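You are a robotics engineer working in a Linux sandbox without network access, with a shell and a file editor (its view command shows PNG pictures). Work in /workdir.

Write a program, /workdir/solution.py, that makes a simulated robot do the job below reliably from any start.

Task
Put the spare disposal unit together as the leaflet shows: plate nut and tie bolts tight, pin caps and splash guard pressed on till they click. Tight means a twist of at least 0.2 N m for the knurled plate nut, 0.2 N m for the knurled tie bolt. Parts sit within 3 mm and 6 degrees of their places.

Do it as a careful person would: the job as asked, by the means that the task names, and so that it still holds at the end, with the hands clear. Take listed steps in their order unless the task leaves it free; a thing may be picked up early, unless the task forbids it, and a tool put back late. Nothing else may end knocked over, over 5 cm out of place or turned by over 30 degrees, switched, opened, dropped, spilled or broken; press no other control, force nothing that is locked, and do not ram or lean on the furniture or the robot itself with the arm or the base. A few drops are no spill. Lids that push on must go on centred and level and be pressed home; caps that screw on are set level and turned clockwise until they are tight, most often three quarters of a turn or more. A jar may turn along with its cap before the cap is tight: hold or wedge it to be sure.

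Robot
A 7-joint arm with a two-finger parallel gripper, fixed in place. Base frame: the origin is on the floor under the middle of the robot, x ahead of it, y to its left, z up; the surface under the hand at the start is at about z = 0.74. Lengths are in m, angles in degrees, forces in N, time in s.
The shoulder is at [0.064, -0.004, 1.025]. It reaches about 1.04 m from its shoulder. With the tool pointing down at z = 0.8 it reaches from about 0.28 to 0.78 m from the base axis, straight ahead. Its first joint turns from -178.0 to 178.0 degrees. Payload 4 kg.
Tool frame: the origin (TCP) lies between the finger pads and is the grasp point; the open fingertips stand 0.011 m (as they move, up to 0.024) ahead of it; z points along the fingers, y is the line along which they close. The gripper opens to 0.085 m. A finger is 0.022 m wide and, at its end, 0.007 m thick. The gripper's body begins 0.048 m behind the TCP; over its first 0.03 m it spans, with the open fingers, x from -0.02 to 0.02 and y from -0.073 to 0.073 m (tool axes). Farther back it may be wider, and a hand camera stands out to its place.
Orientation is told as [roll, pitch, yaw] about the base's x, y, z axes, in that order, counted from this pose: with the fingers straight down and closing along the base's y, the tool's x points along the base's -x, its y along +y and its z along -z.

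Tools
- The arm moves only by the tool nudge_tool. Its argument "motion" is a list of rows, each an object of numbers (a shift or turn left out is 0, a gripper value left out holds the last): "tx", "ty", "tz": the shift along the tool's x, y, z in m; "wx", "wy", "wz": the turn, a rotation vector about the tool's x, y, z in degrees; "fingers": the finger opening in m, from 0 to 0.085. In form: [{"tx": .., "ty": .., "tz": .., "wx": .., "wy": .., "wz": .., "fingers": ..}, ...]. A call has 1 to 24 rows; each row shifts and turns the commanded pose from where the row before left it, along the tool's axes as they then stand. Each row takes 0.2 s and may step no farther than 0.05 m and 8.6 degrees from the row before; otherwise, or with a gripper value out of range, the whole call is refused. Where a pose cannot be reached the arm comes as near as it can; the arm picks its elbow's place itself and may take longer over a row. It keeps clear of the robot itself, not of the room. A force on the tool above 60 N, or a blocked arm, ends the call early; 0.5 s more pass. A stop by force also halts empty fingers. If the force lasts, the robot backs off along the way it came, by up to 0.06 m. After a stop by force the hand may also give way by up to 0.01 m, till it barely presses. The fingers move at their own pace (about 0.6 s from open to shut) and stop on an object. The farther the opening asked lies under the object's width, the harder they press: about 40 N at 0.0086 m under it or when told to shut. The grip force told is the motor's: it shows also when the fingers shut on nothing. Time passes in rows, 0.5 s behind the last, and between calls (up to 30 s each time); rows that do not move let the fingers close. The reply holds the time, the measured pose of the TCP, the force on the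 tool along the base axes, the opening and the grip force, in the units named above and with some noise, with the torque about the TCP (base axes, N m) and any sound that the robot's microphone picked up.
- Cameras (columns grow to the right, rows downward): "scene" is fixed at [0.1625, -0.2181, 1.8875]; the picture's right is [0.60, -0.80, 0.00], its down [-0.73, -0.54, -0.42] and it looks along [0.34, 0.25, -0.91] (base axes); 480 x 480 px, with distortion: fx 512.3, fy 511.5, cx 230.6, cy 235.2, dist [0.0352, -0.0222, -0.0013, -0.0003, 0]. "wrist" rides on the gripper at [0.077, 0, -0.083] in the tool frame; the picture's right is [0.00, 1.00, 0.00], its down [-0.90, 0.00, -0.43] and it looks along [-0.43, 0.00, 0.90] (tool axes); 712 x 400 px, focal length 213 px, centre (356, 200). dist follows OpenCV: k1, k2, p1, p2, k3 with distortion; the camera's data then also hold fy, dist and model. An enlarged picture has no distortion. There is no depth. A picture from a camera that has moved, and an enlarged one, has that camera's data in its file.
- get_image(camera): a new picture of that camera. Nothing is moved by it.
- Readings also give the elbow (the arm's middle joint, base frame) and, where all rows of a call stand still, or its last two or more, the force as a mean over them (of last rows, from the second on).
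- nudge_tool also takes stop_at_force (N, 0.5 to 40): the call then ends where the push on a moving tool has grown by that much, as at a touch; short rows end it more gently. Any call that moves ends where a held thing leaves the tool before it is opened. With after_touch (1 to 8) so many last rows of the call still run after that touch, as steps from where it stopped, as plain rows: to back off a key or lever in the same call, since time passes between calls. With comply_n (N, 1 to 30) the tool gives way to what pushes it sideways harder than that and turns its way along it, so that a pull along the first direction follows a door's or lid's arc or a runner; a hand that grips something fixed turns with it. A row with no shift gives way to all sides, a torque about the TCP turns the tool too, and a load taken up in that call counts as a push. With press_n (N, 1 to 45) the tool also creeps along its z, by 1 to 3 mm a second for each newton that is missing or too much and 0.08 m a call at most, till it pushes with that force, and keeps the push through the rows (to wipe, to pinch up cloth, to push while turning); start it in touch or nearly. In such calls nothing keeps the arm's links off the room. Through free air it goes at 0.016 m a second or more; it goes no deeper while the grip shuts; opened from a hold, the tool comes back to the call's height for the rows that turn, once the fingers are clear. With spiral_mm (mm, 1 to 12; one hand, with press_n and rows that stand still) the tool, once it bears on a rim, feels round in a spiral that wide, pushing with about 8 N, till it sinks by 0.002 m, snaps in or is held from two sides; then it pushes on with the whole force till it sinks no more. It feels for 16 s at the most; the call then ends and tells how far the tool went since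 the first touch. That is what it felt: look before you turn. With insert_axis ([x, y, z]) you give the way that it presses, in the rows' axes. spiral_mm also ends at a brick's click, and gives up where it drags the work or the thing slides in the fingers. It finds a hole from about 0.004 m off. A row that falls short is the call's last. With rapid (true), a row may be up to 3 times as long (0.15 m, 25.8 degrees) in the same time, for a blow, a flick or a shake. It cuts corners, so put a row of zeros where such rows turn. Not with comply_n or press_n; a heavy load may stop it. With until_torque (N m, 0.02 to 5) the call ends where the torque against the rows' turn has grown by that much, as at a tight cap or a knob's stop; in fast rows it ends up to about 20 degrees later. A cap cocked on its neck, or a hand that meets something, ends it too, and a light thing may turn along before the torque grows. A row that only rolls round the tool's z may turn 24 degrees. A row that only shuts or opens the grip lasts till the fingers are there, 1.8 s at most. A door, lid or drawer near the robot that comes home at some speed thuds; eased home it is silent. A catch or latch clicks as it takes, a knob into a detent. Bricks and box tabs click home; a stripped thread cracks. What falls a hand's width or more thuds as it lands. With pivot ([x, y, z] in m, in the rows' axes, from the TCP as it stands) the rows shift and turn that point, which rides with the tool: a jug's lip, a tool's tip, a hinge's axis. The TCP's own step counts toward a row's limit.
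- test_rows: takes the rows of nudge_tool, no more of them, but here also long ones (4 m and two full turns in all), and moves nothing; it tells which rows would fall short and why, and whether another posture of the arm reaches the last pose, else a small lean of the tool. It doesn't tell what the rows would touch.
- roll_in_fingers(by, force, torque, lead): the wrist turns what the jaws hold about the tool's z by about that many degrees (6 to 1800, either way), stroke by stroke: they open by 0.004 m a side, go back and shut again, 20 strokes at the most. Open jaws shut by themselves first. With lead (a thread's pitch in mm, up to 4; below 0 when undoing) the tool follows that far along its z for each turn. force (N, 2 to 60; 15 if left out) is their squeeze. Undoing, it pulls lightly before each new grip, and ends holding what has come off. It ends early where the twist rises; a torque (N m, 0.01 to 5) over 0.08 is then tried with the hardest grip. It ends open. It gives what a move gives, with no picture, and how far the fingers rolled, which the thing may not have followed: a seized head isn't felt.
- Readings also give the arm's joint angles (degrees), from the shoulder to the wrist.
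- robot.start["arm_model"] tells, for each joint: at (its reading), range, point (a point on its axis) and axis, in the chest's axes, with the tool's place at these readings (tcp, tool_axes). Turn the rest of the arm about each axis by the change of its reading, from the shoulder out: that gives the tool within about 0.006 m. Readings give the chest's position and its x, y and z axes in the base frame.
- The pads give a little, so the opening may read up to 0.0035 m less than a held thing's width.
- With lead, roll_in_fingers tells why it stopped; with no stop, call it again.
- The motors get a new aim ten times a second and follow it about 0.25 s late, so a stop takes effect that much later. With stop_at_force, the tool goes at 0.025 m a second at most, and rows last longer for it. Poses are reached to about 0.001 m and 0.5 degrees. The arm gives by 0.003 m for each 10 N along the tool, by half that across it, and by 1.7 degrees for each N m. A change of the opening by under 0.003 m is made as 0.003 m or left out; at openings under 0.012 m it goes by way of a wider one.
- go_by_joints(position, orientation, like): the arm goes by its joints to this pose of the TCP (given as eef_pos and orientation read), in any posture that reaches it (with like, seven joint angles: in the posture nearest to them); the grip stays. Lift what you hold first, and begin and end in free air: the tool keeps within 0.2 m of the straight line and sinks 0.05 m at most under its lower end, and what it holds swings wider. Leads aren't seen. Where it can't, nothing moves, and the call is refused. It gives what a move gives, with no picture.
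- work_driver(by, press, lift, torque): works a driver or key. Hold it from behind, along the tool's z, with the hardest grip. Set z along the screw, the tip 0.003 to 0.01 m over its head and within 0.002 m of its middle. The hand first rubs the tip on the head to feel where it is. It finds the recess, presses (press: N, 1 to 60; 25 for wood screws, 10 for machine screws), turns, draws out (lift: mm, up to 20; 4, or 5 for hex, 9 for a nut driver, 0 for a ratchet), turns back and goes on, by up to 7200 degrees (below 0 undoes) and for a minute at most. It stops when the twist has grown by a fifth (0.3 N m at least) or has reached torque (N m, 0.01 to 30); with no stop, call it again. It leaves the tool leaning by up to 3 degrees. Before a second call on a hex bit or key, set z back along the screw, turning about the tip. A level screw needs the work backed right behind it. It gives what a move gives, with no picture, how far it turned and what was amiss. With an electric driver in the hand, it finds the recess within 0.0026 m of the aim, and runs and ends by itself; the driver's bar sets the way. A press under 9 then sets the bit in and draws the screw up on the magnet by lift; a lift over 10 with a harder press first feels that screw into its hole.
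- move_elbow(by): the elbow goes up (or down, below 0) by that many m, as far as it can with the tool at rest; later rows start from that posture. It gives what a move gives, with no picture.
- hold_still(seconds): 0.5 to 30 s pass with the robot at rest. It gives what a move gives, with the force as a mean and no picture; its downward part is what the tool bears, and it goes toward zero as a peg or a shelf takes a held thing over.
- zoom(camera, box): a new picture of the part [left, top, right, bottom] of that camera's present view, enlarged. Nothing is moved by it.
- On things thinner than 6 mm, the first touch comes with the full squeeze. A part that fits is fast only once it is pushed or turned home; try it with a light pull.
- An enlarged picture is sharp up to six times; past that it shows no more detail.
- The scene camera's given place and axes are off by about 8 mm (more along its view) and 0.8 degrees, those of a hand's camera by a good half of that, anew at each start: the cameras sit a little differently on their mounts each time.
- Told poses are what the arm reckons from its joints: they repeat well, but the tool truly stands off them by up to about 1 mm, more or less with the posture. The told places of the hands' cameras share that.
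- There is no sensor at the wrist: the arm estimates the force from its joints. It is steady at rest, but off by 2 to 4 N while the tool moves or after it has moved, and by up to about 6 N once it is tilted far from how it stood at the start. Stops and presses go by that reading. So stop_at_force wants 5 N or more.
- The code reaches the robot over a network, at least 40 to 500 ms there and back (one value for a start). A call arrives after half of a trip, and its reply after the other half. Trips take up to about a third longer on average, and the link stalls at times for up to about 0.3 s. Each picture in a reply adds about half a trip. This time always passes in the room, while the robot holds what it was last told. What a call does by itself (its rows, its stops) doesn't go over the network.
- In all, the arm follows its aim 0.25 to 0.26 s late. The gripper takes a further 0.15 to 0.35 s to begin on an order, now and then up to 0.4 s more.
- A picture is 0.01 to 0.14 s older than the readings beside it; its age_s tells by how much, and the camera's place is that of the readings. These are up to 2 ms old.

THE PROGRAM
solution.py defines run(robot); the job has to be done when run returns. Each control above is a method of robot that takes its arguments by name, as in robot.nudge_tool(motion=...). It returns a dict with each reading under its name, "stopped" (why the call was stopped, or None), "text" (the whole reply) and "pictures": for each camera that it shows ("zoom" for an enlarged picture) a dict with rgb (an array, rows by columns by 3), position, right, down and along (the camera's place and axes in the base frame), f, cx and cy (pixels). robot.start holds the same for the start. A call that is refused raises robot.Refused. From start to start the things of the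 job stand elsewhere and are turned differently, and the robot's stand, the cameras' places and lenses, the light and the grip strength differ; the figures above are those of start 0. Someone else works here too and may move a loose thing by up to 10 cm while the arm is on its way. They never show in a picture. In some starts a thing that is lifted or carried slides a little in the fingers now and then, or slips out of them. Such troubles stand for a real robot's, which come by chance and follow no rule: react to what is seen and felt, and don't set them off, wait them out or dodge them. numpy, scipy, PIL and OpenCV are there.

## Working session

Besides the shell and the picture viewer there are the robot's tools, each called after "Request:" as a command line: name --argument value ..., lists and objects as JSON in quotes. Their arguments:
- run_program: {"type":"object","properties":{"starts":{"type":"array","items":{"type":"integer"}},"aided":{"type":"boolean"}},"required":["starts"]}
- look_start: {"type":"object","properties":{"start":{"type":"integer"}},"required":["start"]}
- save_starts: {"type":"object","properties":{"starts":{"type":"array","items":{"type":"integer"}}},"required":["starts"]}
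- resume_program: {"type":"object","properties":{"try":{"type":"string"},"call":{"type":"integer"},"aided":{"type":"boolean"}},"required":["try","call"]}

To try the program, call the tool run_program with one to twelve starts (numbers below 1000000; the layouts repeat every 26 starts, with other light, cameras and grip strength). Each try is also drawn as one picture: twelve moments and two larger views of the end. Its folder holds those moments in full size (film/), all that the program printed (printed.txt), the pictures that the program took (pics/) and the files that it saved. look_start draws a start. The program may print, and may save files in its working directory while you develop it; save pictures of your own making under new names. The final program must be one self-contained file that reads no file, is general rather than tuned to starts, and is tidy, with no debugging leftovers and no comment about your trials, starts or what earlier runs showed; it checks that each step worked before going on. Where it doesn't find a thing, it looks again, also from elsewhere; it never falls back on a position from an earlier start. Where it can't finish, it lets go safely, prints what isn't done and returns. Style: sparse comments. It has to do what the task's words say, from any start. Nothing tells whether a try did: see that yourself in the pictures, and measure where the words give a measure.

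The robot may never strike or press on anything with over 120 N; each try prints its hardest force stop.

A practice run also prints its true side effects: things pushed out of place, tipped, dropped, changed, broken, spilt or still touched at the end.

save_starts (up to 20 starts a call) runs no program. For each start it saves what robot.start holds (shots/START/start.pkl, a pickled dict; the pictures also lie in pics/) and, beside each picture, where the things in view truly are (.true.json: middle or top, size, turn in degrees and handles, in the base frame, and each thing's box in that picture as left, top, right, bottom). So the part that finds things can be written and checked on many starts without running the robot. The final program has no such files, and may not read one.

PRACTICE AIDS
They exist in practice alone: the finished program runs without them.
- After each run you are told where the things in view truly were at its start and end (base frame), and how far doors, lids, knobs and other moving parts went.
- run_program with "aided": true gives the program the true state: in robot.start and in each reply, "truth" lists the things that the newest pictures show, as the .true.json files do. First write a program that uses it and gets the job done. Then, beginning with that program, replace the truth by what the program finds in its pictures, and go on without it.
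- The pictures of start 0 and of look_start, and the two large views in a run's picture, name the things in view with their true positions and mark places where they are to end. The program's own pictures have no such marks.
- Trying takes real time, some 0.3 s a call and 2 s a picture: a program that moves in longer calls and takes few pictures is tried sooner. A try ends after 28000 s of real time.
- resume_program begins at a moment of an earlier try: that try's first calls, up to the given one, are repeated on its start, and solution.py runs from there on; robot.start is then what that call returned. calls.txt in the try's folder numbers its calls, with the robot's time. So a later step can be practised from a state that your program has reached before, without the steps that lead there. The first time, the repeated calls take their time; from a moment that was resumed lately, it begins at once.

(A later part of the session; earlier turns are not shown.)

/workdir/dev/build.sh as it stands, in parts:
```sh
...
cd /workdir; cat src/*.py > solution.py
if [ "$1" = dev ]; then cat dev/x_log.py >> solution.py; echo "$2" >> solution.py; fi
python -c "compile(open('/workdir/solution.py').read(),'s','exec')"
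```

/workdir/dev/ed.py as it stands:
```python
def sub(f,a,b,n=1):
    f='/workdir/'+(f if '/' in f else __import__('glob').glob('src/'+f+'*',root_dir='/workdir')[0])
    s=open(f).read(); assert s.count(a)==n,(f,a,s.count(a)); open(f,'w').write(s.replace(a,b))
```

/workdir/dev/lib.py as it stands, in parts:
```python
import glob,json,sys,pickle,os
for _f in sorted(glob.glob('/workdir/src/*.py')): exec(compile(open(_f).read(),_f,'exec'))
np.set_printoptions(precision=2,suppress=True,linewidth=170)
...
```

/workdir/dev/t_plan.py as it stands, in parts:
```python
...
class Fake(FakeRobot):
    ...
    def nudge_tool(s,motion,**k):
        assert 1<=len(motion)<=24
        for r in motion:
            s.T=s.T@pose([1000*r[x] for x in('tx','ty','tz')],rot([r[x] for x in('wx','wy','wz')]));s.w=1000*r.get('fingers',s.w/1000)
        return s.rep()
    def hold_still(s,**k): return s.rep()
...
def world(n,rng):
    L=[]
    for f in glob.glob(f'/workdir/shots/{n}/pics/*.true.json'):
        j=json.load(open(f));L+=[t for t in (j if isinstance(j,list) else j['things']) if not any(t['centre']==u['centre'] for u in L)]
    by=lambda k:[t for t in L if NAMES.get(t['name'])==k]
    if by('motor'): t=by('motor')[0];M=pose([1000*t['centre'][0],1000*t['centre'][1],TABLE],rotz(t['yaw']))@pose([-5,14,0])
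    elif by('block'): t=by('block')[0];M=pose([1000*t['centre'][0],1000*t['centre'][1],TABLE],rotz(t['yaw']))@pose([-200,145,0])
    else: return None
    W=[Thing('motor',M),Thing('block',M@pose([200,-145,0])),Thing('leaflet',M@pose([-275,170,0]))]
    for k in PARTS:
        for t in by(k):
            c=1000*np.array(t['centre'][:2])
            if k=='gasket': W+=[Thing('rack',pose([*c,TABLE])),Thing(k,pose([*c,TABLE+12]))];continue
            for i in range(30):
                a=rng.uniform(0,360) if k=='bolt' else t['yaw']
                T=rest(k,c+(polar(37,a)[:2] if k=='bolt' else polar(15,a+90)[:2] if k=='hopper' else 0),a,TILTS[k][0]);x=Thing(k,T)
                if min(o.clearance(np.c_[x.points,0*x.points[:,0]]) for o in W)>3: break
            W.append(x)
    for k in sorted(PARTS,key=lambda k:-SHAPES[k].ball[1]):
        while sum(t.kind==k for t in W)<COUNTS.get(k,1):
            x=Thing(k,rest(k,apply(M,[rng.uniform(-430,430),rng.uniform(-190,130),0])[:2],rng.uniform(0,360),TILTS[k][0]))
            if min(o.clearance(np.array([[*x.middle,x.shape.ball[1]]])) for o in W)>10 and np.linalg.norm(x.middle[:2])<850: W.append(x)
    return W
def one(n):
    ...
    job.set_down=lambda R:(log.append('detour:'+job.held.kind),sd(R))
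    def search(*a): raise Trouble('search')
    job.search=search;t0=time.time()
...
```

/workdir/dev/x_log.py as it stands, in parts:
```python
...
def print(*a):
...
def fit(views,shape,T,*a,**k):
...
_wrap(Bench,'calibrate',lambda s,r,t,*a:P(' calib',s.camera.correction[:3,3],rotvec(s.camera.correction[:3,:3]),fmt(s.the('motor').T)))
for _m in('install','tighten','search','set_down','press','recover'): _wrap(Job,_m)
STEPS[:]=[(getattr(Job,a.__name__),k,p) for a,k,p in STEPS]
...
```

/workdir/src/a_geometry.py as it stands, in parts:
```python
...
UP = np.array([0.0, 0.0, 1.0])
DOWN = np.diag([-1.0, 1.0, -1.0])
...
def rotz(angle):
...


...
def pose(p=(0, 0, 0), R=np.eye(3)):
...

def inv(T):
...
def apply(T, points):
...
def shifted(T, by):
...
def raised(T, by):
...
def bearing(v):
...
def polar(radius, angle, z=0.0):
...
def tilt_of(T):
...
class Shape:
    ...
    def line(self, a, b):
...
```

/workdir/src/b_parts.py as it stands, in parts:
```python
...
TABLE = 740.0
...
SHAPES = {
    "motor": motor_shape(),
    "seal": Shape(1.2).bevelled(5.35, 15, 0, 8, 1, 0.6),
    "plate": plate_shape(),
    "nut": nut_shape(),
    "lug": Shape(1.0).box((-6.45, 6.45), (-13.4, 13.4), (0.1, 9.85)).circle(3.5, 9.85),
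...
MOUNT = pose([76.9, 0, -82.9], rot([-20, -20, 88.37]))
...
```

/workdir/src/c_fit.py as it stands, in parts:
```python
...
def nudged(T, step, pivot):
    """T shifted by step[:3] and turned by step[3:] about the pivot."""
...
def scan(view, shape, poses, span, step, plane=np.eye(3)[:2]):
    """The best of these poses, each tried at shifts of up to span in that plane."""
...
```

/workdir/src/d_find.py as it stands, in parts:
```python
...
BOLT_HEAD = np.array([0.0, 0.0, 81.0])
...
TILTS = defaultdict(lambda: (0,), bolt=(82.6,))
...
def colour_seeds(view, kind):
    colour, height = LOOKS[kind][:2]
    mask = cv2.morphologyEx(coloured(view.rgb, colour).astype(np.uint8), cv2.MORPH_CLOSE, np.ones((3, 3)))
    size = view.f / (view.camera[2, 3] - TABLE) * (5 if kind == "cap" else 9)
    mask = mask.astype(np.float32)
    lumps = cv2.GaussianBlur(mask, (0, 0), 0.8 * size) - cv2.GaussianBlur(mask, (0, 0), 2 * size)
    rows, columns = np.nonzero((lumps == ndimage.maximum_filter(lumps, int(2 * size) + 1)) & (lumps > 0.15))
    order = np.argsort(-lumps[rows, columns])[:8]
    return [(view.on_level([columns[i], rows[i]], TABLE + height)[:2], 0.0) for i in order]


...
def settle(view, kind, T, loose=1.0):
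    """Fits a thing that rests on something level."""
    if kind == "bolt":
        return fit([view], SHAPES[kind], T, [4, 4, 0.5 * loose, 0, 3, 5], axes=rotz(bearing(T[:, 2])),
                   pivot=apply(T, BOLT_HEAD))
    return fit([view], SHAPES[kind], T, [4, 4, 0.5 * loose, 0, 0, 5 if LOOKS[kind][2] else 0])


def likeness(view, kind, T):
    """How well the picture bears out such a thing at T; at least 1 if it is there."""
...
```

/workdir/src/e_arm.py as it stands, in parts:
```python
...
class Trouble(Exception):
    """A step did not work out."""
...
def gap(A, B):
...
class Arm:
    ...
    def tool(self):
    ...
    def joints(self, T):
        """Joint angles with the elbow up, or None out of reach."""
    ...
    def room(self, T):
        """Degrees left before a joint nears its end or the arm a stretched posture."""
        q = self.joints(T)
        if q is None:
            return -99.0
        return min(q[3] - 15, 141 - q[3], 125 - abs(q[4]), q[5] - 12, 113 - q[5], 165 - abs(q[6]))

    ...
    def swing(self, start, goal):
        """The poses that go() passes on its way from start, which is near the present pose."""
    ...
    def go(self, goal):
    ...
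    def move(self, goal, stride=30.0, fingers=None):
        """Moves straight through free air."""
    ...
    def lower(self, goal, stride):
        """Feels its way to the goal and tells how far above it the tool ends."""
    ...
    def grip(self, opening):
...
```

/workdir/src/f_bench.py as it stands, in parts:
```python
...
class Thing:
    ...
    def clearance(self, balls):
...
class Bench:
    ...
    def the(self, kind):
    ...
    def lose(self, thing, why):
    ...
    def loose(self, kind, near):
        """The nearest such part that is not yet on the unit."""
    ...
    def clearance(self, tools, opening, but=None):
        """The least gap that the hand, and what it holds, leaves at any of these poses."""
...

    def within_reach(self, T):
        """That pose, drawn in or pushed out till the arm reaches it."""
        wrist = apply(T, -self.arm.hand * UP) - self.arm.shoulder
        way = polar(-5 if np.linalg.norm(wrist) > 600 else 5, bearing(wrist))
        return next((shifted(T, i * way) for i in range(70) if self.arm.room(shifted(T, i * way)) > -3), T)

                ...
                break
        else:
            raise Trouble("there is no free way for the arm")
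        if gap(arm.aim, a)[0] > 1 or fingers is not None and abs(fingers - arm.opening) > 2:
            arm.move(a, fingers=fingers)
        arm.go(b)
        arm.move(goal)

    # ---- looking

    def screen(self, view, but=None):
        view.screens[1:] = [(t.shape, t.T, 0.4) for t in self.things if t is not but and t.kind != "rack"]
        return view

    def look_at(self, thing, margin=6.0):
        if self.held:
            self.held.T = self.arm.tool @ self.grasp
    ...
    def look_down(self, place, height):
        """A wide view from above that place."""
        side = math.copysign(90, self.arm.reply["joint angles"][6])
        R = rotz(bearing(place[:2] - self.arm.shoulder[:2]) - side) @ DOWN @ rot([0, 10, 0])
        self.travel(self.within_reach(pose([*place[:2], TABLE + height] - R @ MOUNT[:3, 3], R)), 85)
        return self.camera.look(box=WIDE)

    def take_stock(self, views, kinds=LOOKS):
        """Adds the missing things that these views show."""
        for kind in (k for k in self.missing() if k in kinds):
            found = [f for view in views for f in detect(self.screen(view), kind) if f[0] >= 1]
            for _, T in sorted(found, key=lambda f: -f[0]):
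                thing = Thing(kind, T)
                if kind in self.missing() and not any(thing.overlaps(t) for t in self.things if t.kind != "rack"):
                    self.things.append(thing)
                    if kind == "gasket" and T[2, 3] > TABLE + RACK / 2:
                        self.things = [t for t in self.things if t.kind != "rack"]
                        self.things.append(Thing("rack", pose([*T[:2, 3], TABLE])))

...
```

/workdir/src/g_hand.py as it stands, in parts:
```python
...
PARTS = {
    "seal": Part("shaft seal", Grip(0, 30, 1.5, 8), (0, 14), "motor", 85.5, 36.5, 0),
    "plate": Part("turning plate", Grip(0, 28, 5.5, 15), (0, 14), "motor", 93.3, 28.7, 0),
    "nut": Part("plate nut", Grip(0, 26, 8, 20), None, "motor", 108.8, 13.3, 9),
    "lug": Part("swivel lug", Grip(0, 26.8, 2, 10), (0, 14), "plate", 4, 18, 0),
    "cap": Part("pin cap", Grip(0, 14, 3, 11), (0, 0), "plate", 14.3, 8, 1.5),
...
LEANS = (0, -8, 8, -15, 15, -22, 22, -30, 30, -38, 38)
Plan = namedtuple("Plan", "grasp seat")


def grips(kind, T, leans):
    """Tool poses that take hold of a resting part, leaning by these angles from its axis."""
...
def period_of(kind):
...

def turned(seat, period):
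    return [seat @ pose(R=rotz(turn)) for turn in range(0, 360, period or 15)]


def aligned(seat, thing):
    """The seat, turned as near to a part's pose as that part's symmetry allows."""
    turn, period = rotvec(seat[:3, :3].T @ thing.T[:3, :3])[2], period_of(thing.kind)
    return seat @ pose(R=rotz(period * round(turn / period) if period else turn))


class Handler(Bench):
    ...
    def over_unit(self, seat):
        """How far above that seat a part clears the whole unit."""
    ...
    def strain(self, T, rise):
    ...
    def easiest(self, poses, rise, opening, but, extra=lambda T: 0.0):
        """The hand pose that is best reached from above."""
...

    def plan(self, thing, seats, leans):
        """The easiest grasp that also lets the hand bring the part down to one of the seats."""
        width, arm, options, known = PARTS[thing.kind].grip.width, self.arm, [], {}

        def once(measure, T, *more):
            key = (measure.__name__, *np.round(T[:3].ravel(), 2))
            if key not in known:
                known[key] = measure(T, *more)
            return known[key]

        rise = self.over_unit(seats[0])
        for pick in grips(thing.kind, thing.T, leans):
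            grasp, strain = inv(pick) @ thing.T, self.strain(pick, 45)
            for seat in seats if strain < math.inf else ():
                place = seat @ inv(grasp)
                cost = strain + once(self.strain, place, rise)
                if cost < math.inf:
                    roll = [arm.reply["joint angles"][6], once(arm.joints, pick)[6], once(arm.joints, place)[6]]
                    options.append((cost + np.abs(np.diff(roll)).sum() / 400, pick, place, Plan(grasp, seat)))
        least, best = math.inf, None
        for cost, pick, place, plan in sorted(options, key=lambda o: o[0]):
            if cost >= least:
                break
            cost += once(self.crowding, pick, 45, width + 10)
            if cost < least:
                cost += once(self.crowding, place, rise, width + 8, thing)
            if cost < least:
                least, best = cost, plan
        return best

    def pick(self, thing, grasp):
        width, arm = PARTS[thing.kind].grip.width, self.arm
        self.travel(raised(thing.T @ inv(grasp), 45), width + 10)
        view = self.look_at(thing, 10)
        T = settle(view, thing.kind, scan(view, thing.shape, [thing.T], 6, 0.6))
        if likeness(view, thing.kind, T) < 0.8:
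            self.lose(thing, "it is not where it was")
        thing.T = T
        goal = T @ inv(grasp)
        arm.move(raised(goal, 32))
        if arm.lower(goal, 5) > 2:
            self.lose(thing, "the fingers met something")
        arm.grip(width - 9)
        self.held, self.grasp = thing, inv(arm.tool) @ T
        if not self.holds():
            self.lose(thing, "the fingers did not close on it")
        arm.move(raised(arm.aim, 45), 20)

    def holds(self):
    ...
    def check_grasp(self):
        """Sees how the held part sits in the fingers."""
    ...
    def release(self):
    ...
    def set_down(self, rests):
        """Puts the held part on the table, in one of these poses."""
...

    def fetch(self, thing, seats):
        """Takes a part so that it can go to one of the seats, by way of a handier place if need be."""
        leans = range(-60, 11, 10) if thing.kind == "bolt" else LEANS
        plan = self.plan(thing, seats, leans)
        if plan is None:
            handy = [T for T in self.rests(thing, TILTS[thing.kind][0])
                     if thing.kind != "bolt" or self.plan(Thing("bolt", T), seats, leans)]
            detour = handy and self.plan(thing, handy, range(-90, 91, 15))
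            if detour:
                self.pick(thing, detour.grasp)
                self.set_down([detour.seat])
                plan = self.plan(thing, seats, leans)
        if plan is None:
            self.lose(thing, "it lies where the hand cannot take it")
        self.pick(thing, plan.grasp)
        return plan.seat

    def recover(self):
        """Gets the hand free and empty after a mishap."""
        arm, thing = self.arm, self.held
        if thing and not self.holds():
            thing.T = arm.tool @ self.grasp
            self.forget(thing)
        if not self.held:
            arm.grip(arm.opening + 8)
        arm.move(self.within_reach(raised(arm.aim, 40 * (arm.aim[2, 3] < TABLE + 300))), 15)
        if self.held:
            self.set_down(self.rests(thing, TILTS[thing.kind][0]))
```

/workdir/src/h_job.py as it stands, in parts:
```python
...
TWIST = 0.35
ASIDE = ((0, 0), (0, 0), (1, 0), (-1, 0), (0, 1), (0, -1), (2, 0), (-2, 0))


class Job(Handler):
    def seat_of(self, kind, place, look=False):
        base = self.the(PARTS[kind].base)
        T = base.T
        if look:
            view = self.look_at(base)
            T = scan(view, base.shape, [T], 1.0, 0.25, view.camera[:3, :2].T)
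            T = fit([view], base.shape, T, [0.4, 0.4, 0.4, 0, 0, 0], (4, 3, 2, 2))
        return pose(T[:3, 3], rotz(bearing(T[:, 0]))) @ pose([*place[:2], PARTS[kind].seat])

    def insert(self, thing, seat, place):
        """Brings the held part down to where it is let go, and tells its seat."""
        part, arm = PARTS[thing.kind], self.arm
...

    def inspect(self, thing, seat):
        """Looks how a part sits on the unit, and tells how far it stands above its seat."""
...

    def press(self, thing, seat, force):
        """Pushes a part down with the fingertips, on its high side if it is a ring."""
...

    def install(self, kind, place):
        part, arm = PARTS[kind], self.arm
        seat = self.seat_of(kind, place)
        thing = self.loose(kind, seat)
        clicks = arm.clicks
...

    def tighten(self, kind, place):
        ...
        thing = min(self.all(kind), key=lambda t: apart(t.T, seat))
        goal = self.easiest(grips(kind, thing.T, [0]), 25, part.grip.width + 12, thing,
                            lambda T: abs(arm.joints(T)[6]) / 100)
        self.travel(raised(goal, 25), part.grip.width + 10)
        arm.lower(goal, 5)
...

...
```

```bash
cd /workdir/dev; python - <<'E'
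from ed import sub
sub('dev/t_plan.py',"s.w=1000*r.get('fingers',s.w/1000)","s.w=1000*r.get('fingers',s.w/1000)\n            if 'fingers' in r and traceback.extract_stack()[-4].name=='pick': s.w=sys._getframe(3).f_locals['width']")
sub('dev/t_plan.py',"    if by('motor'):","    if n in(3,14,18): x,y,a={3:(625,0,-90),14:(398,405,-45),18:(336,548,-45)}[n];M=pose([x,y,TABLE],rotz(a))\n    elif by('motor'):")
sub('dev/t_plan.py',"Thing('block',M@pose([200,-145,0]))","Thing('block',pose([*(1000*np.array(by('block')[0]['centre'][:2])),TABLE],rotz(by('block')[0]['yaw'])) if by('block') else M@pose([200,-145,0]))")
E
OMP_NUM_THREADS=1 python t_plan.py 'range(20)'
```

```text
0 motor [525. 150.] calls 176 room 6 cpu 7 FAIL install bolt there is no free way for the arm @pick 0
1 motor [525.   0.] calls 160 room -2 cpu 6 FAIL install bolt it lies where the hand cannot take it @fetch [ 452. -298.  749.]
2 motor [675. 150.] calls 247 room -3 cpu 6 detour:bolt detour:bolt FAIL tighten bolt the hand has no room there @tighten 0
3 motor [625.   0.] calls 160 room -2 cpu 6 FAIL install bolt it lies where the hand cannot take it @fetch [ 555. -201.  749.]
4 motor [625. 150.] calls 299 room -2 cpu 9 detour:bolt detour:bolt
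5 motor [ 512. -371.] calls 272 room -2 cpu 8 
6 motor [545. 122.] calls 271 room -3 cpu 9 
7 motor [575.   0.] calls 160 room -2 cpu 7 FAIL install bolt it lies where the hand cannot take it @fetch [421. -40. 749.]
8 motor [575. 100.] calls 182 room -2 cpu 8 detour:bolt FAIL install bolt there is no free way for the arm @set_down 0
9 motor [625.  50.] calls 160 room 1 cpu 7 FAIL install bolt it lies where the hand cannot take it @fetch [504.  14. 749.]
10 motor [575.  50.] calls 172 room 0 cpu 7 detour:bolt FAIL install bolt there is no free way for the arm @pick 0
11 motor [575. 100.] calls 187 room -2 cpu 8 detour:bolt FAIL install bolt it lies where the hand cannot take it @fetch [ 415. -197.  749.]
12 motor [575. 100.] calls 172 room 1 cpu 7 detour:bolt FAIL install bolt there is no free way for the arm @pick 0
13 motor [575.  50.] calls 195 room -2 cpu 8 detour:bolt FAIL install bolt there is no free way for the arm @insert 0
14 motor [398. 405.] calls 159 room 11 cpu 7 FAIL install bolt it lies where the hand cannot take it @fetch [492. 490. 749.]
15 motor [575.  50.] calls 176 room -1 cpu 7 FAIL install bolt it lies where the hand cannot take it @fetch [ 520. -105.  749.]
16 motor [575.  50.] calls 160 room 1 cpu 6 FAIL install bolt it lies where the hand cannot take it @fetch [ 497. -185.  749.]
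17 motor [576.   0.] calls 66 room 11 cpu 2 FAIL install lug it lies where the hand cannot take it @fetch [652. 444. 745.]
18 motor [336. 548.] calls 160 room -1 cpu 5 FAIL install bolt it lies where the hand cannot take it @fetch [315. 313. 749.]
19 motor [425. 350.] calls 160 room -2 cpu 6 FAIL install bolt it lies where the hand cannot take it @fetch [422. 464. 749.]
```

```bash
cd /workdir/dev; cat > /tmp/t.py <<'E'
import sys;sys.path.insert(0,'/workdir/dev')
from t_plan import *
import builtins
tr=Job.travel
def travel(self,goal,fingers=None):
    try: tr(self,goal,fingers)
    except Trouble:
        arm=self.arm;builtins.print('from',arm.aim[:3,3],np.round(arm.joints(arm.aim)),'to',goal[:3,3],np.round(arm.joints(goal)),self.clearance([arm.aim,goal],35))
        for level in (1000,1100):
            a, b = (self.within_reach(raised(T, max(0, level - T[2, 3]))) for T in (arm.aim, goal))
            S=arm.swing(a,b)
            builtins.print('  ',level,[round(self.clearance(x,35)) for x in (arm.line(a,10),S,arm.line(goal,10,b))],'area',min(round(140+cv2.pointPolygonTest(self.area,apply(T,-arm.hand*UP)[:2].tolist(),True)) for T in S),'low',min(round(T[2,3]) for T in S))
        raise
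Job.travel=travel
for n in (0,8,10,12,13): builtins.print(one(n))
a=Fake().a;builtins.print(a.upper,a.fore,a.hand,a.shoulder)
for z in (934,940,965,1010): builtins.print(a.joints(pose([715,219,z],DOWN)))
E
python /tmp/t.py; python - <<'E'
import pickle;print(pickle.load(open('/workdir/runs/012_start0/start.pkl','rb'))['arm_model']['range'])
for n in range(20):
    s=pickle.load(open(f'/workdir/shots/{n}/start.pkl','rb'));print(n,s['chest position'][2],s['arm_model']['point'][0],end='; ')
E
```

```text
from [554.62  70.34 967.3 ] [-17.  21.   0. 122. -82.  43. -51.] to [561.61 -20.36 813.08] [-1. 45.  0. 84.  2. 58. 14.] 11.977527251399493
   1000 [22, 25, 9] area 245 low 983
   1100 [22, 40, 9] area 245 low 1083
0 motor [525. 150.] calls 176 room 6 cpu 6 FAIL install bolt there is no free way for the arm @travel 0
from [580.73 -32.12 813.06] [ -7.  46.   0.  84.  -7.  55. -51.] to [605.93 -73.88 814.06] [-11.  49.   0.  76.  -6.  60. -46.] 16.133709866872646
   1000 [13, 40, 40] area 339 low 1000
   1100 [13, 40, 40] area 339 low 1100
8 motor [575. 100.] calls 182 room -2 cpu 6 detour:bolt FAIL install bolt there is no free way for the arm @travel 0
from [ 659.07 -109.88  804.06] [ -14.   52.    0.   71.   -9.   55. -101.] to [ 660.93 -106.66  814.22] [  -0.   62.    0.   51.   20.   79. -126.] 10.624293662508514
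   1000 [28, 40, 3] area 247 low 992
   1100 [29, 40, 1] area 247 low 1090
10 motor [575.  50.] calls 172 room 0 cpu 6 detour:bolt FAIL install bolt there is no free way for the arm @travel 0
from [671.07 -47.88 804.06] [  -8.   52.    0.   71.   -8.   55. -107.] to [674.47 -41.99 813.99] [   8.   72.    0.   32.   25.   97. -130.] 7.066936166115127
   1000 [21, 40, -3] area 207 low 986
   1100 [21, 40, -9] area 277 low 1082
12 motor [575. 100.] calls 172 room 1 cpu 6 detour:bolt FAIL install bolt there is no free way for the arm @travel 0
from [ 661.   -111.32  811.16] [-31.  77.   0.  36. -44.  98. 127.] to [ 605.31  -13.69 1043.47] [  9.  17.   0.  94.  25.  47. 127.] 36.83662110536414
   1000 [29, -3, 37] area 198 low 971
   1100 [18, 27, 37] area 243 low 1047
13 motor [575.  50.] calls 195 room -2 cpu 6 detour:bolt FAIL install bolt there is no free way for the arm @travel 0
420.7118491319208 314.42331338499696 309.5002100160836 [  59.9    0.1 1024.8]
[ 18.48  64.01   0.    19.72  -0.    96.27 161.52]
[ 18.48  64.32   0.    17.94  -0.    97.74 161.52]
[ 18.48  67.99   0.     4.98  -0.   107.02 161.52]
None
[[-175.0, 175.0], [-126.0, 126.0], [-175.0, 175.0], [2.0, 145.0], [-175.0, 175.0], [-117.0, 117.0], [-175.0, 175.0]]
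0 1.0248 [0.06, 0.0, -0.1284]; 1 1.0248 [0.06, 0.0, -0.1284]; 2 1.0247 [0.06, 0.0, -0.1284]; 3 1.0248 [0.06, 0.0, -0.1284]; 4 1.0247 [0.06, 0.0, -0.1284]; 5 1.0247 [0.06, 0.0, -0.1284]; 6 1.0247 [0.06, 0.0, -0.1284]; 7 1.0248 [0.06, 0.0, -0.1284]; 8 1.0249 [0.06, 0.0, -0.1284]; 9 1.0247 [0.06, 0.0, -0.1284]; 10 1.0248 [0.06, 0.0, -0.1284]; 11 1.0248 [0.06, 0.0, -0.1284]; 12 1.0248 [0.06, 0.0, -0.1284]; 13 1.0249 [0.06, 0.0, -0.1284]; 14 1.0247 [0.06, 0.0, -0.1284]; 15 1.0248 [0.06, 0.0, -0.1284]; 16 1.0249 [0.06, 0.0, -0.1284]; 17 1.025 [0.06, 0.0, -0.1284]; 18 1.0249 [0.06, 0.0, -0.1284]; 19 1.0248 [0.06, 0.0, -0.1284]; 
```

```bash
cd /workdir/dev; python - <<'E'
from ed import sub
import re
def cut(f,a,b,new):
    import glob
    f=glob.glob('/workdir/src/'+f+'*')[0];s=open(f).read();i=s.index(a);j=s.index(b,i);old=s[i:j]
    open(f,'w').write(s[:i]+new+s[j:]);return old
open('ed.py','a').write('''
def cut(f,a,b,new):
    import glob
    f=glob.glob('/workdir/src/'+f+'*')[0];s=open(f).read();i=s.index(a);j=s.index(b,i) if b else len(s);old=s[i:j]
    open(f,'w').write(s[:i]+new+s[j:]);return old
''')
cut('f_','    def within_reach','    # ---- looking','''    def within_reach(self, T, pivot=None):
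        """That pose, leant about the pivot or the TCP till the arm reaches it."""
        axis = polar(1, bearing(apply(T, -self.arm.hand * UP) - self.arm.shoulder) + 90)
        poses = (nudged(T, np.r_[0, 0, 0, angle * axis], T[:3, 3] if pivot is None else pivot)
                 for angle in sorted(range(-50, 51), key=abs))
        return next((leant for leant in poses if self.arm.room(leant) >= 0), T)

    def travel(self, goal, fingers=None):
        """Goes to a pose in free air, over whatever is in the way."""
        arm = self.arm
        opening = max(arm.opening, fingers or 0)
        least = min(3, self.clearance([arm.aim, goal], opening) - 1.5)
        levels = np.arange(max(TABLE + 125, min(arm.aim[2, 3], goal[2, 3])), TABLE + 500, 20)
        for wanted, level in itertools.product((22, 6), levels):
            a, b = (self.within_reach(raised(T, max(0, level - T[2, 3]))) for T in (arm.aim, goal))
            if (min(arm.room(a), arm.room(b)) >= 0 and self.clearance(arm.swing(a, b), opening) >= wanted
                    and self.clearance(arm.line(a, 10) + arm.line(goal, 10, b), opening) >= least):
                break
        else:
            raise Trouble("there is no free way for the arm")
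        if gap(arm.aim, a)[0] > 1 or fingers is not None and abs(fingers - arm.opening) > 2:
            arm.move(a, fingers=fingers)
        arm.go(b)
        arm.move(goal)

''')
sub('f_','''        self.travel(self.within_reach(pose([*place[:2], TABLE + height] - R @ MOUNT[:3, 3], R)), 85)''','''        spot = np.array([*place[:2], TABLE])
        self.travel(self.within_reach(pose(spot + height * UP - R @ MOUNT[:3, 3], R), spot), 85)''')
sub('e_','min(q[3] - 15, 141','min(0.6 * (q[3] - 7), 141')
sub('d_','''        return fit([view], SHAPES[kind], T, [4, 4, 0.5 * loose, 0, 3, 5], axes=rotz(bearing(T[:, 2])),
                   pivot=apply(T, BOLT_HEAD))''','''        return fit([view], SHAPES[kind], T, [4, 4, 0.5 * loose, 3, 3, 5], pivot=apply(T, BOLT_HEAD))''')
sub('f_','''    def take_stock''','''    def confirm(self, thing):
        """Looks closely where a loose thing is."""
        view = self.look_at(thing, 10)
        T = settle(view, thing.kind, scan(view, thing.shape, [thing.T], 6, 0.6))
        if likeness(view, thing.kind, T) < 0.8:
            self.lose(thing, "it is not where it was")
        thing.T = T

    def take_stock''')
cut('g_','''        view = self.look_at(thing, 10)
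        T = settle''','        arm.move(raised(goal, 32))','''        self.confirm(thing)
        goal = thing.T @ inv(grasp)
''')
sub('g_','inv(arm.tool) @ T\n','inv(arm.tool) @ thing.T\n')
sub('g_','''Plan = namedtuple("Plan", "grasp seat")
''','''Plan = namedtuple("Plan", "grasp seat")
Site = namedtuple("Site", "base place entry release")
''')
sub('g_','''def turned(seat''','''def seat_of(site, base=None):
    base = site.base.T if base is None else base
    return pose(base[:3, 3], rotz(bearing(base[:, 0]))) @ pose(site.place)


def turned(seat''')
cut('g_','def turned(seat','def aligned','''def ends(site, kind):
    """The poses in which a part may be let go at a site."""
    return [seat_of(site) @ pose(site.release * UP, rotz(turn)) for turn in range(0, 360, period_of(kind) or 15)]


''')
cut('h_','    def seat_of','    def inspect','')
insp=cut('h_','    def inspect','    def press','')
sub('h_','ASIDE = ((0, 0), (0, 0), (1, 0), (-1, 0), (0, 1), (0, -1), (2, 0), (-2, 0))\n','')
sub('g_','Plan = namedtuple','ASIDE = ((0, 0), (0, 0), (1, 0), (-1, 0), (0, 1), (0, -1), (2, 0), (-2, 0))\nPlan = namedtuple')
cut('g_','    def fetch','    def recover','''    def sight(self, site):
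        """Where a seat is, as seen from the hand's present place."""
        base, view = site.base, self.look_at(site.base)
        T = scan(view, base.shape, [base.T], 1.0, 0.25, view.camera[:3, :2].T)
        return seat_of(site, fit([view], base.shape, T, [0.4, 0.4, 0.4, 0, 0, 0], (4, 3, 2, 2)))

    def insert(self, site, end):
        """Brings the held part down to where it is let go, and tells its seat."""
        thing, arm, depth = self.held, self.arm, site.entry - site.release
        self.travel(raised(end, max(depth + 12, self.over_unit(end))) @ inv(self.grasp))
        if thing.kind == "seal":
            # A hard grip squashes its bore.
            arm.grip(PARTS["seal"].grip.width - 4)
        self.check_grasp()
        for aside in ASIDE:
            goal = self.easiest([aligned(end, thing) @ inv(self.grasp)], depth, arm.opening, thing)
            arm.lower(raised(goal, depth + 6), 5)
            self.check_grasp()
            end = raised(aligned(self.sight(site), thing), site.release)
            goal = shifted(end @ inv(self.grasp), rotz(bearing(arm.aim[:, 1]) + 90)[:, :2] @ aside)
            arm.move(raised(goal, depth + 3))
            short = arm.lower(goal, 2)
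            print("DEPTH", thing.kind, (arm.tool[:3, 3] - goal[:3, 3]).round(2))
            if not self.holds():
                raise Trouble("it slipped out of the fingers")
            if short < 2:
                return raised(end, -site.release)
        raise Trouble("it does not go into its place")

'''+insp+'''    def stands(self, thing):
        """The holes of the block, in which a lying bolt can be stood up."""
        if thing.kind != "bolt" or tilt_of(thing.T) < 45:
            return []
        block = self.loose("block", thing.T)
        self.look_down(block.middle, 270)
        self.confirm(block)
        return [Site(block, (x, 0, 6), 34, 4) for x in (0, -60, 60)]

    def regrasp(self, thing, site):
        """Leaves a part where it can be taken in a better grasp."""
        stands = self.stands(thing)
        for stand in stands:
            if plan := self.plan(thing, ends(stand, thing.kind)):
                self.pick(thing, plan.grasp)
                seat = self.insert(stand, plan.seat)
                self.release()
                self.inspect(thing, seat)
                return
        rests = [T for T in self.rests(thing, TILTS[thing.kind][0])
                 if not stands or self.plan(Thing(thing.kind, T), ends(stands[0], thing.kind))]
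        plan = rests and self.plan(thing, rests, range(-105, 106, 15))
        if not plan:
            self.lose(thing, "it lies where the hand cannot take it")
        self.pick(thing, plan.grasp)
        self.set_down([plan.seat])

    def fetch(self, thing, site):
        """Takes a part so that it can go to that site, and tells in which pose it is to be let go."""
        for _ in range(4):
            if plan := self.plan(thing, ends(site, thing.kind)):
                self.pick(thing, plan.grasp)
                return plan.seat
            self.regrasp(thing, site)
        raise Trouble("no grasp brings it to its place")

''')
sub('g_','def plan(self, thing, seats, leans):','def plan(self, thing, seats, leans=None):')
sub('g_','''        rise = self.over_unit(seats[0])
''','''        rise = max(self.over_unit(seats[0]), 45)
        leans = leans or (range(-60, 11, 10) if thing.kind == "bolt" else LEANS)
''')
cut('h_','        seat = self.seat_of(kind, place)\n        thing = self.loose','        if kind == "cap"','''        site = self.site(kind, place)
        thing, clicks = self.loose(kind, seat_of(site)), arm.clicks
        seat = self.insert(site, self.fetch(thing, site))
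''')
sub('h_','self.seat_of(kind, place)','seat_of(self.site(kind, place))')
sub('h_','''class Job(Handler):
''','''class Job(Handler):
    def site(self, kind, place):
        part = PARTS[kind]
        return Site(self.the(part.base), (*place[:2], part.seat), part.entry, part.release)

''')
sub('h_','''grips(kind, thing.T, [0]), 25,''','''grips(kind, thing.T, [0]), 18,''')
sub('h_','''self.travel(raised(goal, 25), part''','''self.travel(raised(goal, 18), part''')
sub('dev/t_plan.py',"    def search(*a)","    ins=job.insert;job.insert=lambda s,e:(s.base.kind=='block' and log.append('block'),ins(s,e))[1]\n    def search(*a)")
sub('dev/x_log.py',"'set_down',","'set_down','regrasp',")
E
OMP_NUM_THREADS=1 python t_plan.py 'range(40)' | cut -d' ' -f1,5- | cut -c1-170
```

```text
0 calls 290 room 1 cpu 8 detour:bolt
1  0.] calls 31 room -2 cpu 1 FAIL install nut there is no free way for the arm @pick 0
2 calls 306 room -99 cpu 7 detour:bolt detour:bolt
3  0.] calls 31 room -2 cpu 1 FAIL install nut there is no free way for the arm @pick 0
4 calls 306 room 1 cpu 8 detour:bolt detour:bolt
5 -371.] calls 0 room 99 cpu 1 FAIL install seal there is no free way for the arm @pick 0
6 calls 177 room 2 cpu 6 FAIL install bolt there is no free way for the arm @pick 0
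7  0.] calls 31 room -2 cpu 1 FAIL install nut there is no free way for the arm @pick 0
8 calls 306 room 0 cpu 8 detour:bolt detour:bolt
9 50.] calls 164 room 1 cpu 5 FAIL install bolt it lies where the hand cannot take it @regrasp [504.  14. 749.]
10 50.] calls 177 room 1 cpu 6 detour:bolt FAIL install bolt there is no free way for the arm @pick 0
11 calls 196 room 1 cpu 6 detour:bolt FAIL install bolt it lies where the hand cannot take it @regrasp [ 415. -197.  749.]
12 calls 177 room 3 cpu 5 detour:bolt FAIL install bolt there is no free way for the arm @pick 0
13 50.] calls 306 room 0 cpu 7 detour:bolt detour:bolt
14 calls 164 room 1 cpu 5 FAIL install bolt it lies where the hand cannot take it @regrasp [492. 490. 749.]
15 50.] calls 290 room 2 cpu 7 detour:bolt
16 50.] calls 164 room 3 cpu 5 FAIL install bolt it lies where the hand cannot take it @regrasp [ 497. -185.  749.]
17  0.] calls 67 room 11 cpu 1 FAIL install lug it lies where the hand cannot take it @regrasp [652. 444. 745.]
18 calls 164 room 3 cpu 4 FAIL install bolt it lies where the hand cannot take it @regrasp [315. 313. 749.]
19 calls 164 room 2 cpu 5 FAIL install bolt it lies where the hand cannot take it @regrasp [422. 464. 749.]
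20 calls 290 room 6 cpu 7 detour:bolt
21  0.] calls 31 room -2 cpu 1 FAIL install nut there is no free way for the arm @pick 0
22 calls 290 room -99 cpu 6 detour:bolt
23  0.] calls 31 room -2 cpu 1 FAIL install nut there is no free way for the arm @pick 0
24 calls 306 room 1 cpu 7 detour:bolt detour:bolt
25 -371.] calls 0 room 99 cpu 1 FAIL install seal there is no free way for the arm @pick 0
26 calls 290 room 1 cpu 8 detour:bolt
27  0.] calls 31 room -2 cpu 1 FAIL install nut there is no free way for the arm @pick 0
28 calls 290 room 0 cpu 8 detour:bolt
29 50.] calls 196 room 0 cpu 6 FAIL install bolt it lies where the hand cannot take it @regrasp [ 458. -387.  749.]
30 50.] calls 225 room 1 cpu 7 detour:bolt detour:bolt FAIL install bolt there is no free way for the arm @pick 0
31 calls 212 room 0 cpu 6 detour:bolt FAIL install bolt it lies where the hand cannot take it @regrasp [ 386. -307.  749.]
32 calls 212 room 3 cpu 7 detour:bolt FAIL install bolt it lies where the hand cannot take it @regrasp [ 427. -307.  749.]
33 50.] calls 228 room 0 cpu 7 detour:bolt detour:bolt FAIL install bolt it lies where the hand cannot take it @regrasp [ 376. -197.  749.]
34 calls 171 room 1 cpu 5 detour:bolt FAIL install bolt the hand has no room there @set_down 0
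35 50.] calls 306 room 2 cpu 8 detour:bolt detour:bolt
36 50.] calls 228 room 0 cpu 7 detour:bolt detour:bolt FAIL install bolt it lies where the hand cannot take it @regrasp [ 367. -180.  749.]
37  0.] calls 67 room 11 cpu 1 FAIL install lug it lies where the hand cannot take it @regrasp [652. 444. 745.]
38 calls 164 room 3 cpu 4 FAIL install bolt it lies where the hand cannot take it @regrasp [314. 313. 749.]
39 calls 180 room 0 cpu 5 FAIL install bolt it lies where the hand cannot take it @regrasp [354. 145. 749.]
```

```bash
cd /workdir/dev; cat > /tmp/t.py <<'E'
import sys;sys.path.insert(0,'/workdir/dev')
from t_plan import *
import builtins;pr=builtins.print
tr=Job.travel
def travel(self,goal,fingers=None):
    try: tr(self,goal,fingers)
    except Trouble:
        arm=self.arm;pr('from',arm.aim[:3,3],np.round(arm.joints(arm.aim)),'to',goal[:3,3],np.round(arm.joints(goal)),self.clearance([arm.aim,goal],35))
        for level in (1000,1100):
            a, b = (self.within_reach(raised(T, max(0, level - T[2, 3]))) for T in (arm.aim, goal))
            S=arm.swing(a,b)
            pr('  ',level,round(arm.room(a)),round(arm.room(b)),[round(self.clearance(x,35)) for x in (arm.line(a,10),S,arm.line(goal,10,b))],'area',min(round(140+cv2.pointPolygonTest(self.area,apply(T,-arm.hand*UP)[:2].tolist(),True)) for T in S),'low',min(round(T[2,3]) for T in S))
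        raise
Job.travel=travel
pl=Job.plan
def plan(self,thing,seats,leans=None):
    r=pl(self,thing,seats,leans)
    if thing.kind=='bolt' and thing in self.things: pr('plan',thing.T[:3,3].round(),seats[0][:3,3].round(),r is not None,'picks',[(round(180-tilt_of(p)),round(self.strain(p,45),1),round(self.clearance([p],35))) for p in grips('bolt',thing.T,leans or range(-60,11,10))])
    return r
Job.plan=plan
for n in (0,9): pr(one(n))
Job.plan=pl
for n in (1,5,6,10): pr(one(n))
E
python /tmp/t.py | sed 's/np.float64//g' | cut -c1-300
```

```text
plan [534. -60. 743.] [565.  81. 842.] True picks [(23, 1.2, 5), (33, 2.1, 5), (43, (3.5), 5), (53, inf, -3), (63, inf, -14)]
plan [483. -41. 743.] [565. 219. 842.] False picks [(23, inf, 5), (33, inf, 5), (43, inf, 5), (53, inf, 5), (63, inf, 5)]
plan [483. -41. 743.] [380. -50. 750.] False picks [(23, inf, 5), (33, inf, 5), (43, inf, 5), (53, inf, 5), (63, inf, 5)]
plan [483. -41. 743.] [380.  10. 750.] False picks [(23, inf, 5), (33, inf, 5), (43, inf, 5), (53, inf, 5), (63, inf, 5)]
plan [483. -41. 743.] [ 380. -110.  750.] False picks [(23, inf, 5), (33, inf, 5), (43, inf, 5), (53, inf, 5), (63, inf, 5)]
plan [483. -41. 743.] [462. -82. 743.] True picks [(22, inf, 5), (7, (0.5), 5), (8, inf, 5), (23, inf, 5), (38, inf, 5), (53, inf, 5), (53, inf, -13), (38, (3.0), 5), (23, 1.2, 5), (8, 0.2, 5), (7, 0.2, 5), (22, inf, 5)]
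plan [462. -82. 743.] [565. 219. 842.] True picks [(23, (1.5), 5), (33, (2.5), 5), (43, (3.5), 5), (53, inf, 5), (63, inf, 5)]
plan [ 389. -202.  743.] [445. 150. 842.] True picks [(23, (1.8), 5), (33, (2.8), 5), (43, (3.9), 5), (53, inf, 5), (63, inf, 5)]
0 motor [525. 150.] calls 290 room 1 cpu 7 detour:bolt
plan [473.  47. 743.] [665. 119. 842.] False picks [(23, 1.2, -23), (33, 2.1, -28), (43, (3.1), -28), (53, (4.8), -23), (63, inf, -15)]
plan [473.  47. 743.] [ 480. -150.  750.] False picks [(23, 1.2, -23), (33, 2.1, -28), (43, (3.1), -28), (53, (4.8), -23), (63, inf, -15)]
plan [473.  47. 743.] [480. -90. 750.] False picks [(23, 1.2, -23), (33, 2.1, -28), (43, (3.1), -28), (53, (4.8), -23), (63, inf, -15)]
plan [473.  47. 743.] [ 480. -210.  750.] False picks [(23, 1.2, -23), (33, 2.1, -28), (43, (3.1), -28), (53, (4.8), -23), (63, inf, -15)]
plan [473.  47. 743.] [473. 110. 743.] False picks [(22, (1.3), -18), (7, 0.2, -17), (8, 0.2, -17), (23, 1.2, -23), (38, (2.6), -25), (53, (4.8), -23), (53, (4.8), -23), (38, 2.6, -25), (23, 1.2, -23), (8, 0.2, -17), (7, 0.2, -17), (22, (1.3), -18)]
9 motor [625.  50.] calls 164 room 1 cpu 5 FAIL install bolt it lies where the hand cannot take it @regrasp [504.  14. 749.]
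from [525.    0.  897.6] [ -0.  30.   0.  96.  -0.  54. 167.] to [460.   415.   816.93] [ 46.  49.   0.  75.  -0.  56. 142.] 18.375039974140186
   1000 -2 23 [26, 40, 26] area 201 low 1000
   1100 -2 12 [26, 40, 26] area 201 low 1100
1 motor [525.   0.] calls 31 room -2 cpu 1 FAIL install nut there is no free way for the arm @travel 0
from [ 385.4  315.1 1069. ] [ 44.  20.   0.  78.   0.  82. 136.] to [ 627.   -398.    810.14] [-35.  67.   0.  36.  -0.  77.  28.] -153.46161555463647
   1000 29 5 [-153, -153, 13] area -153 low 1000
   1100 25 1 [-153, -153, 13] area -153 low 1100
5 motor [ 512. -371.] calls 0 room 99 cpu 1 FAIL install seal there is no free way for the arm @travel 0
from [582.08  50.3  970.06] [-11.  19.   0. 114. -61.  33. -83.] to [ 344.52 -121.4   808.65] [ -79.   57.    0.  139.  -78.   58. -163.] 1.7682279498108926
   1000 24 5 [22, 2, 2] area 2 low 958
   1100 37 15 [22, 2, 2] area 2 low 1063
6 motor [545. 122.] calls 177 room 2 cpu 6 FAIL install bolt there is no free way for the arm @travel 0
from [ 659.07 -109.88  804.06] [ -14.   52.    0.   71.   -9.   55. -101.] to [ 660.93 -106.66  814.22] [  -0.   62.    0.   51.   20.   79. -126.] 10.624293662508514
   1000 27 8 [28, 40, 3] area 247 low 992
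   1100 10 1 [29, 40, 2] area 247 low 1092
10 motor [575.  50.] calls 177 room 1 cpu 6 detour:bolt FAIL install bolt there is no free way for the arm @travel 0
```

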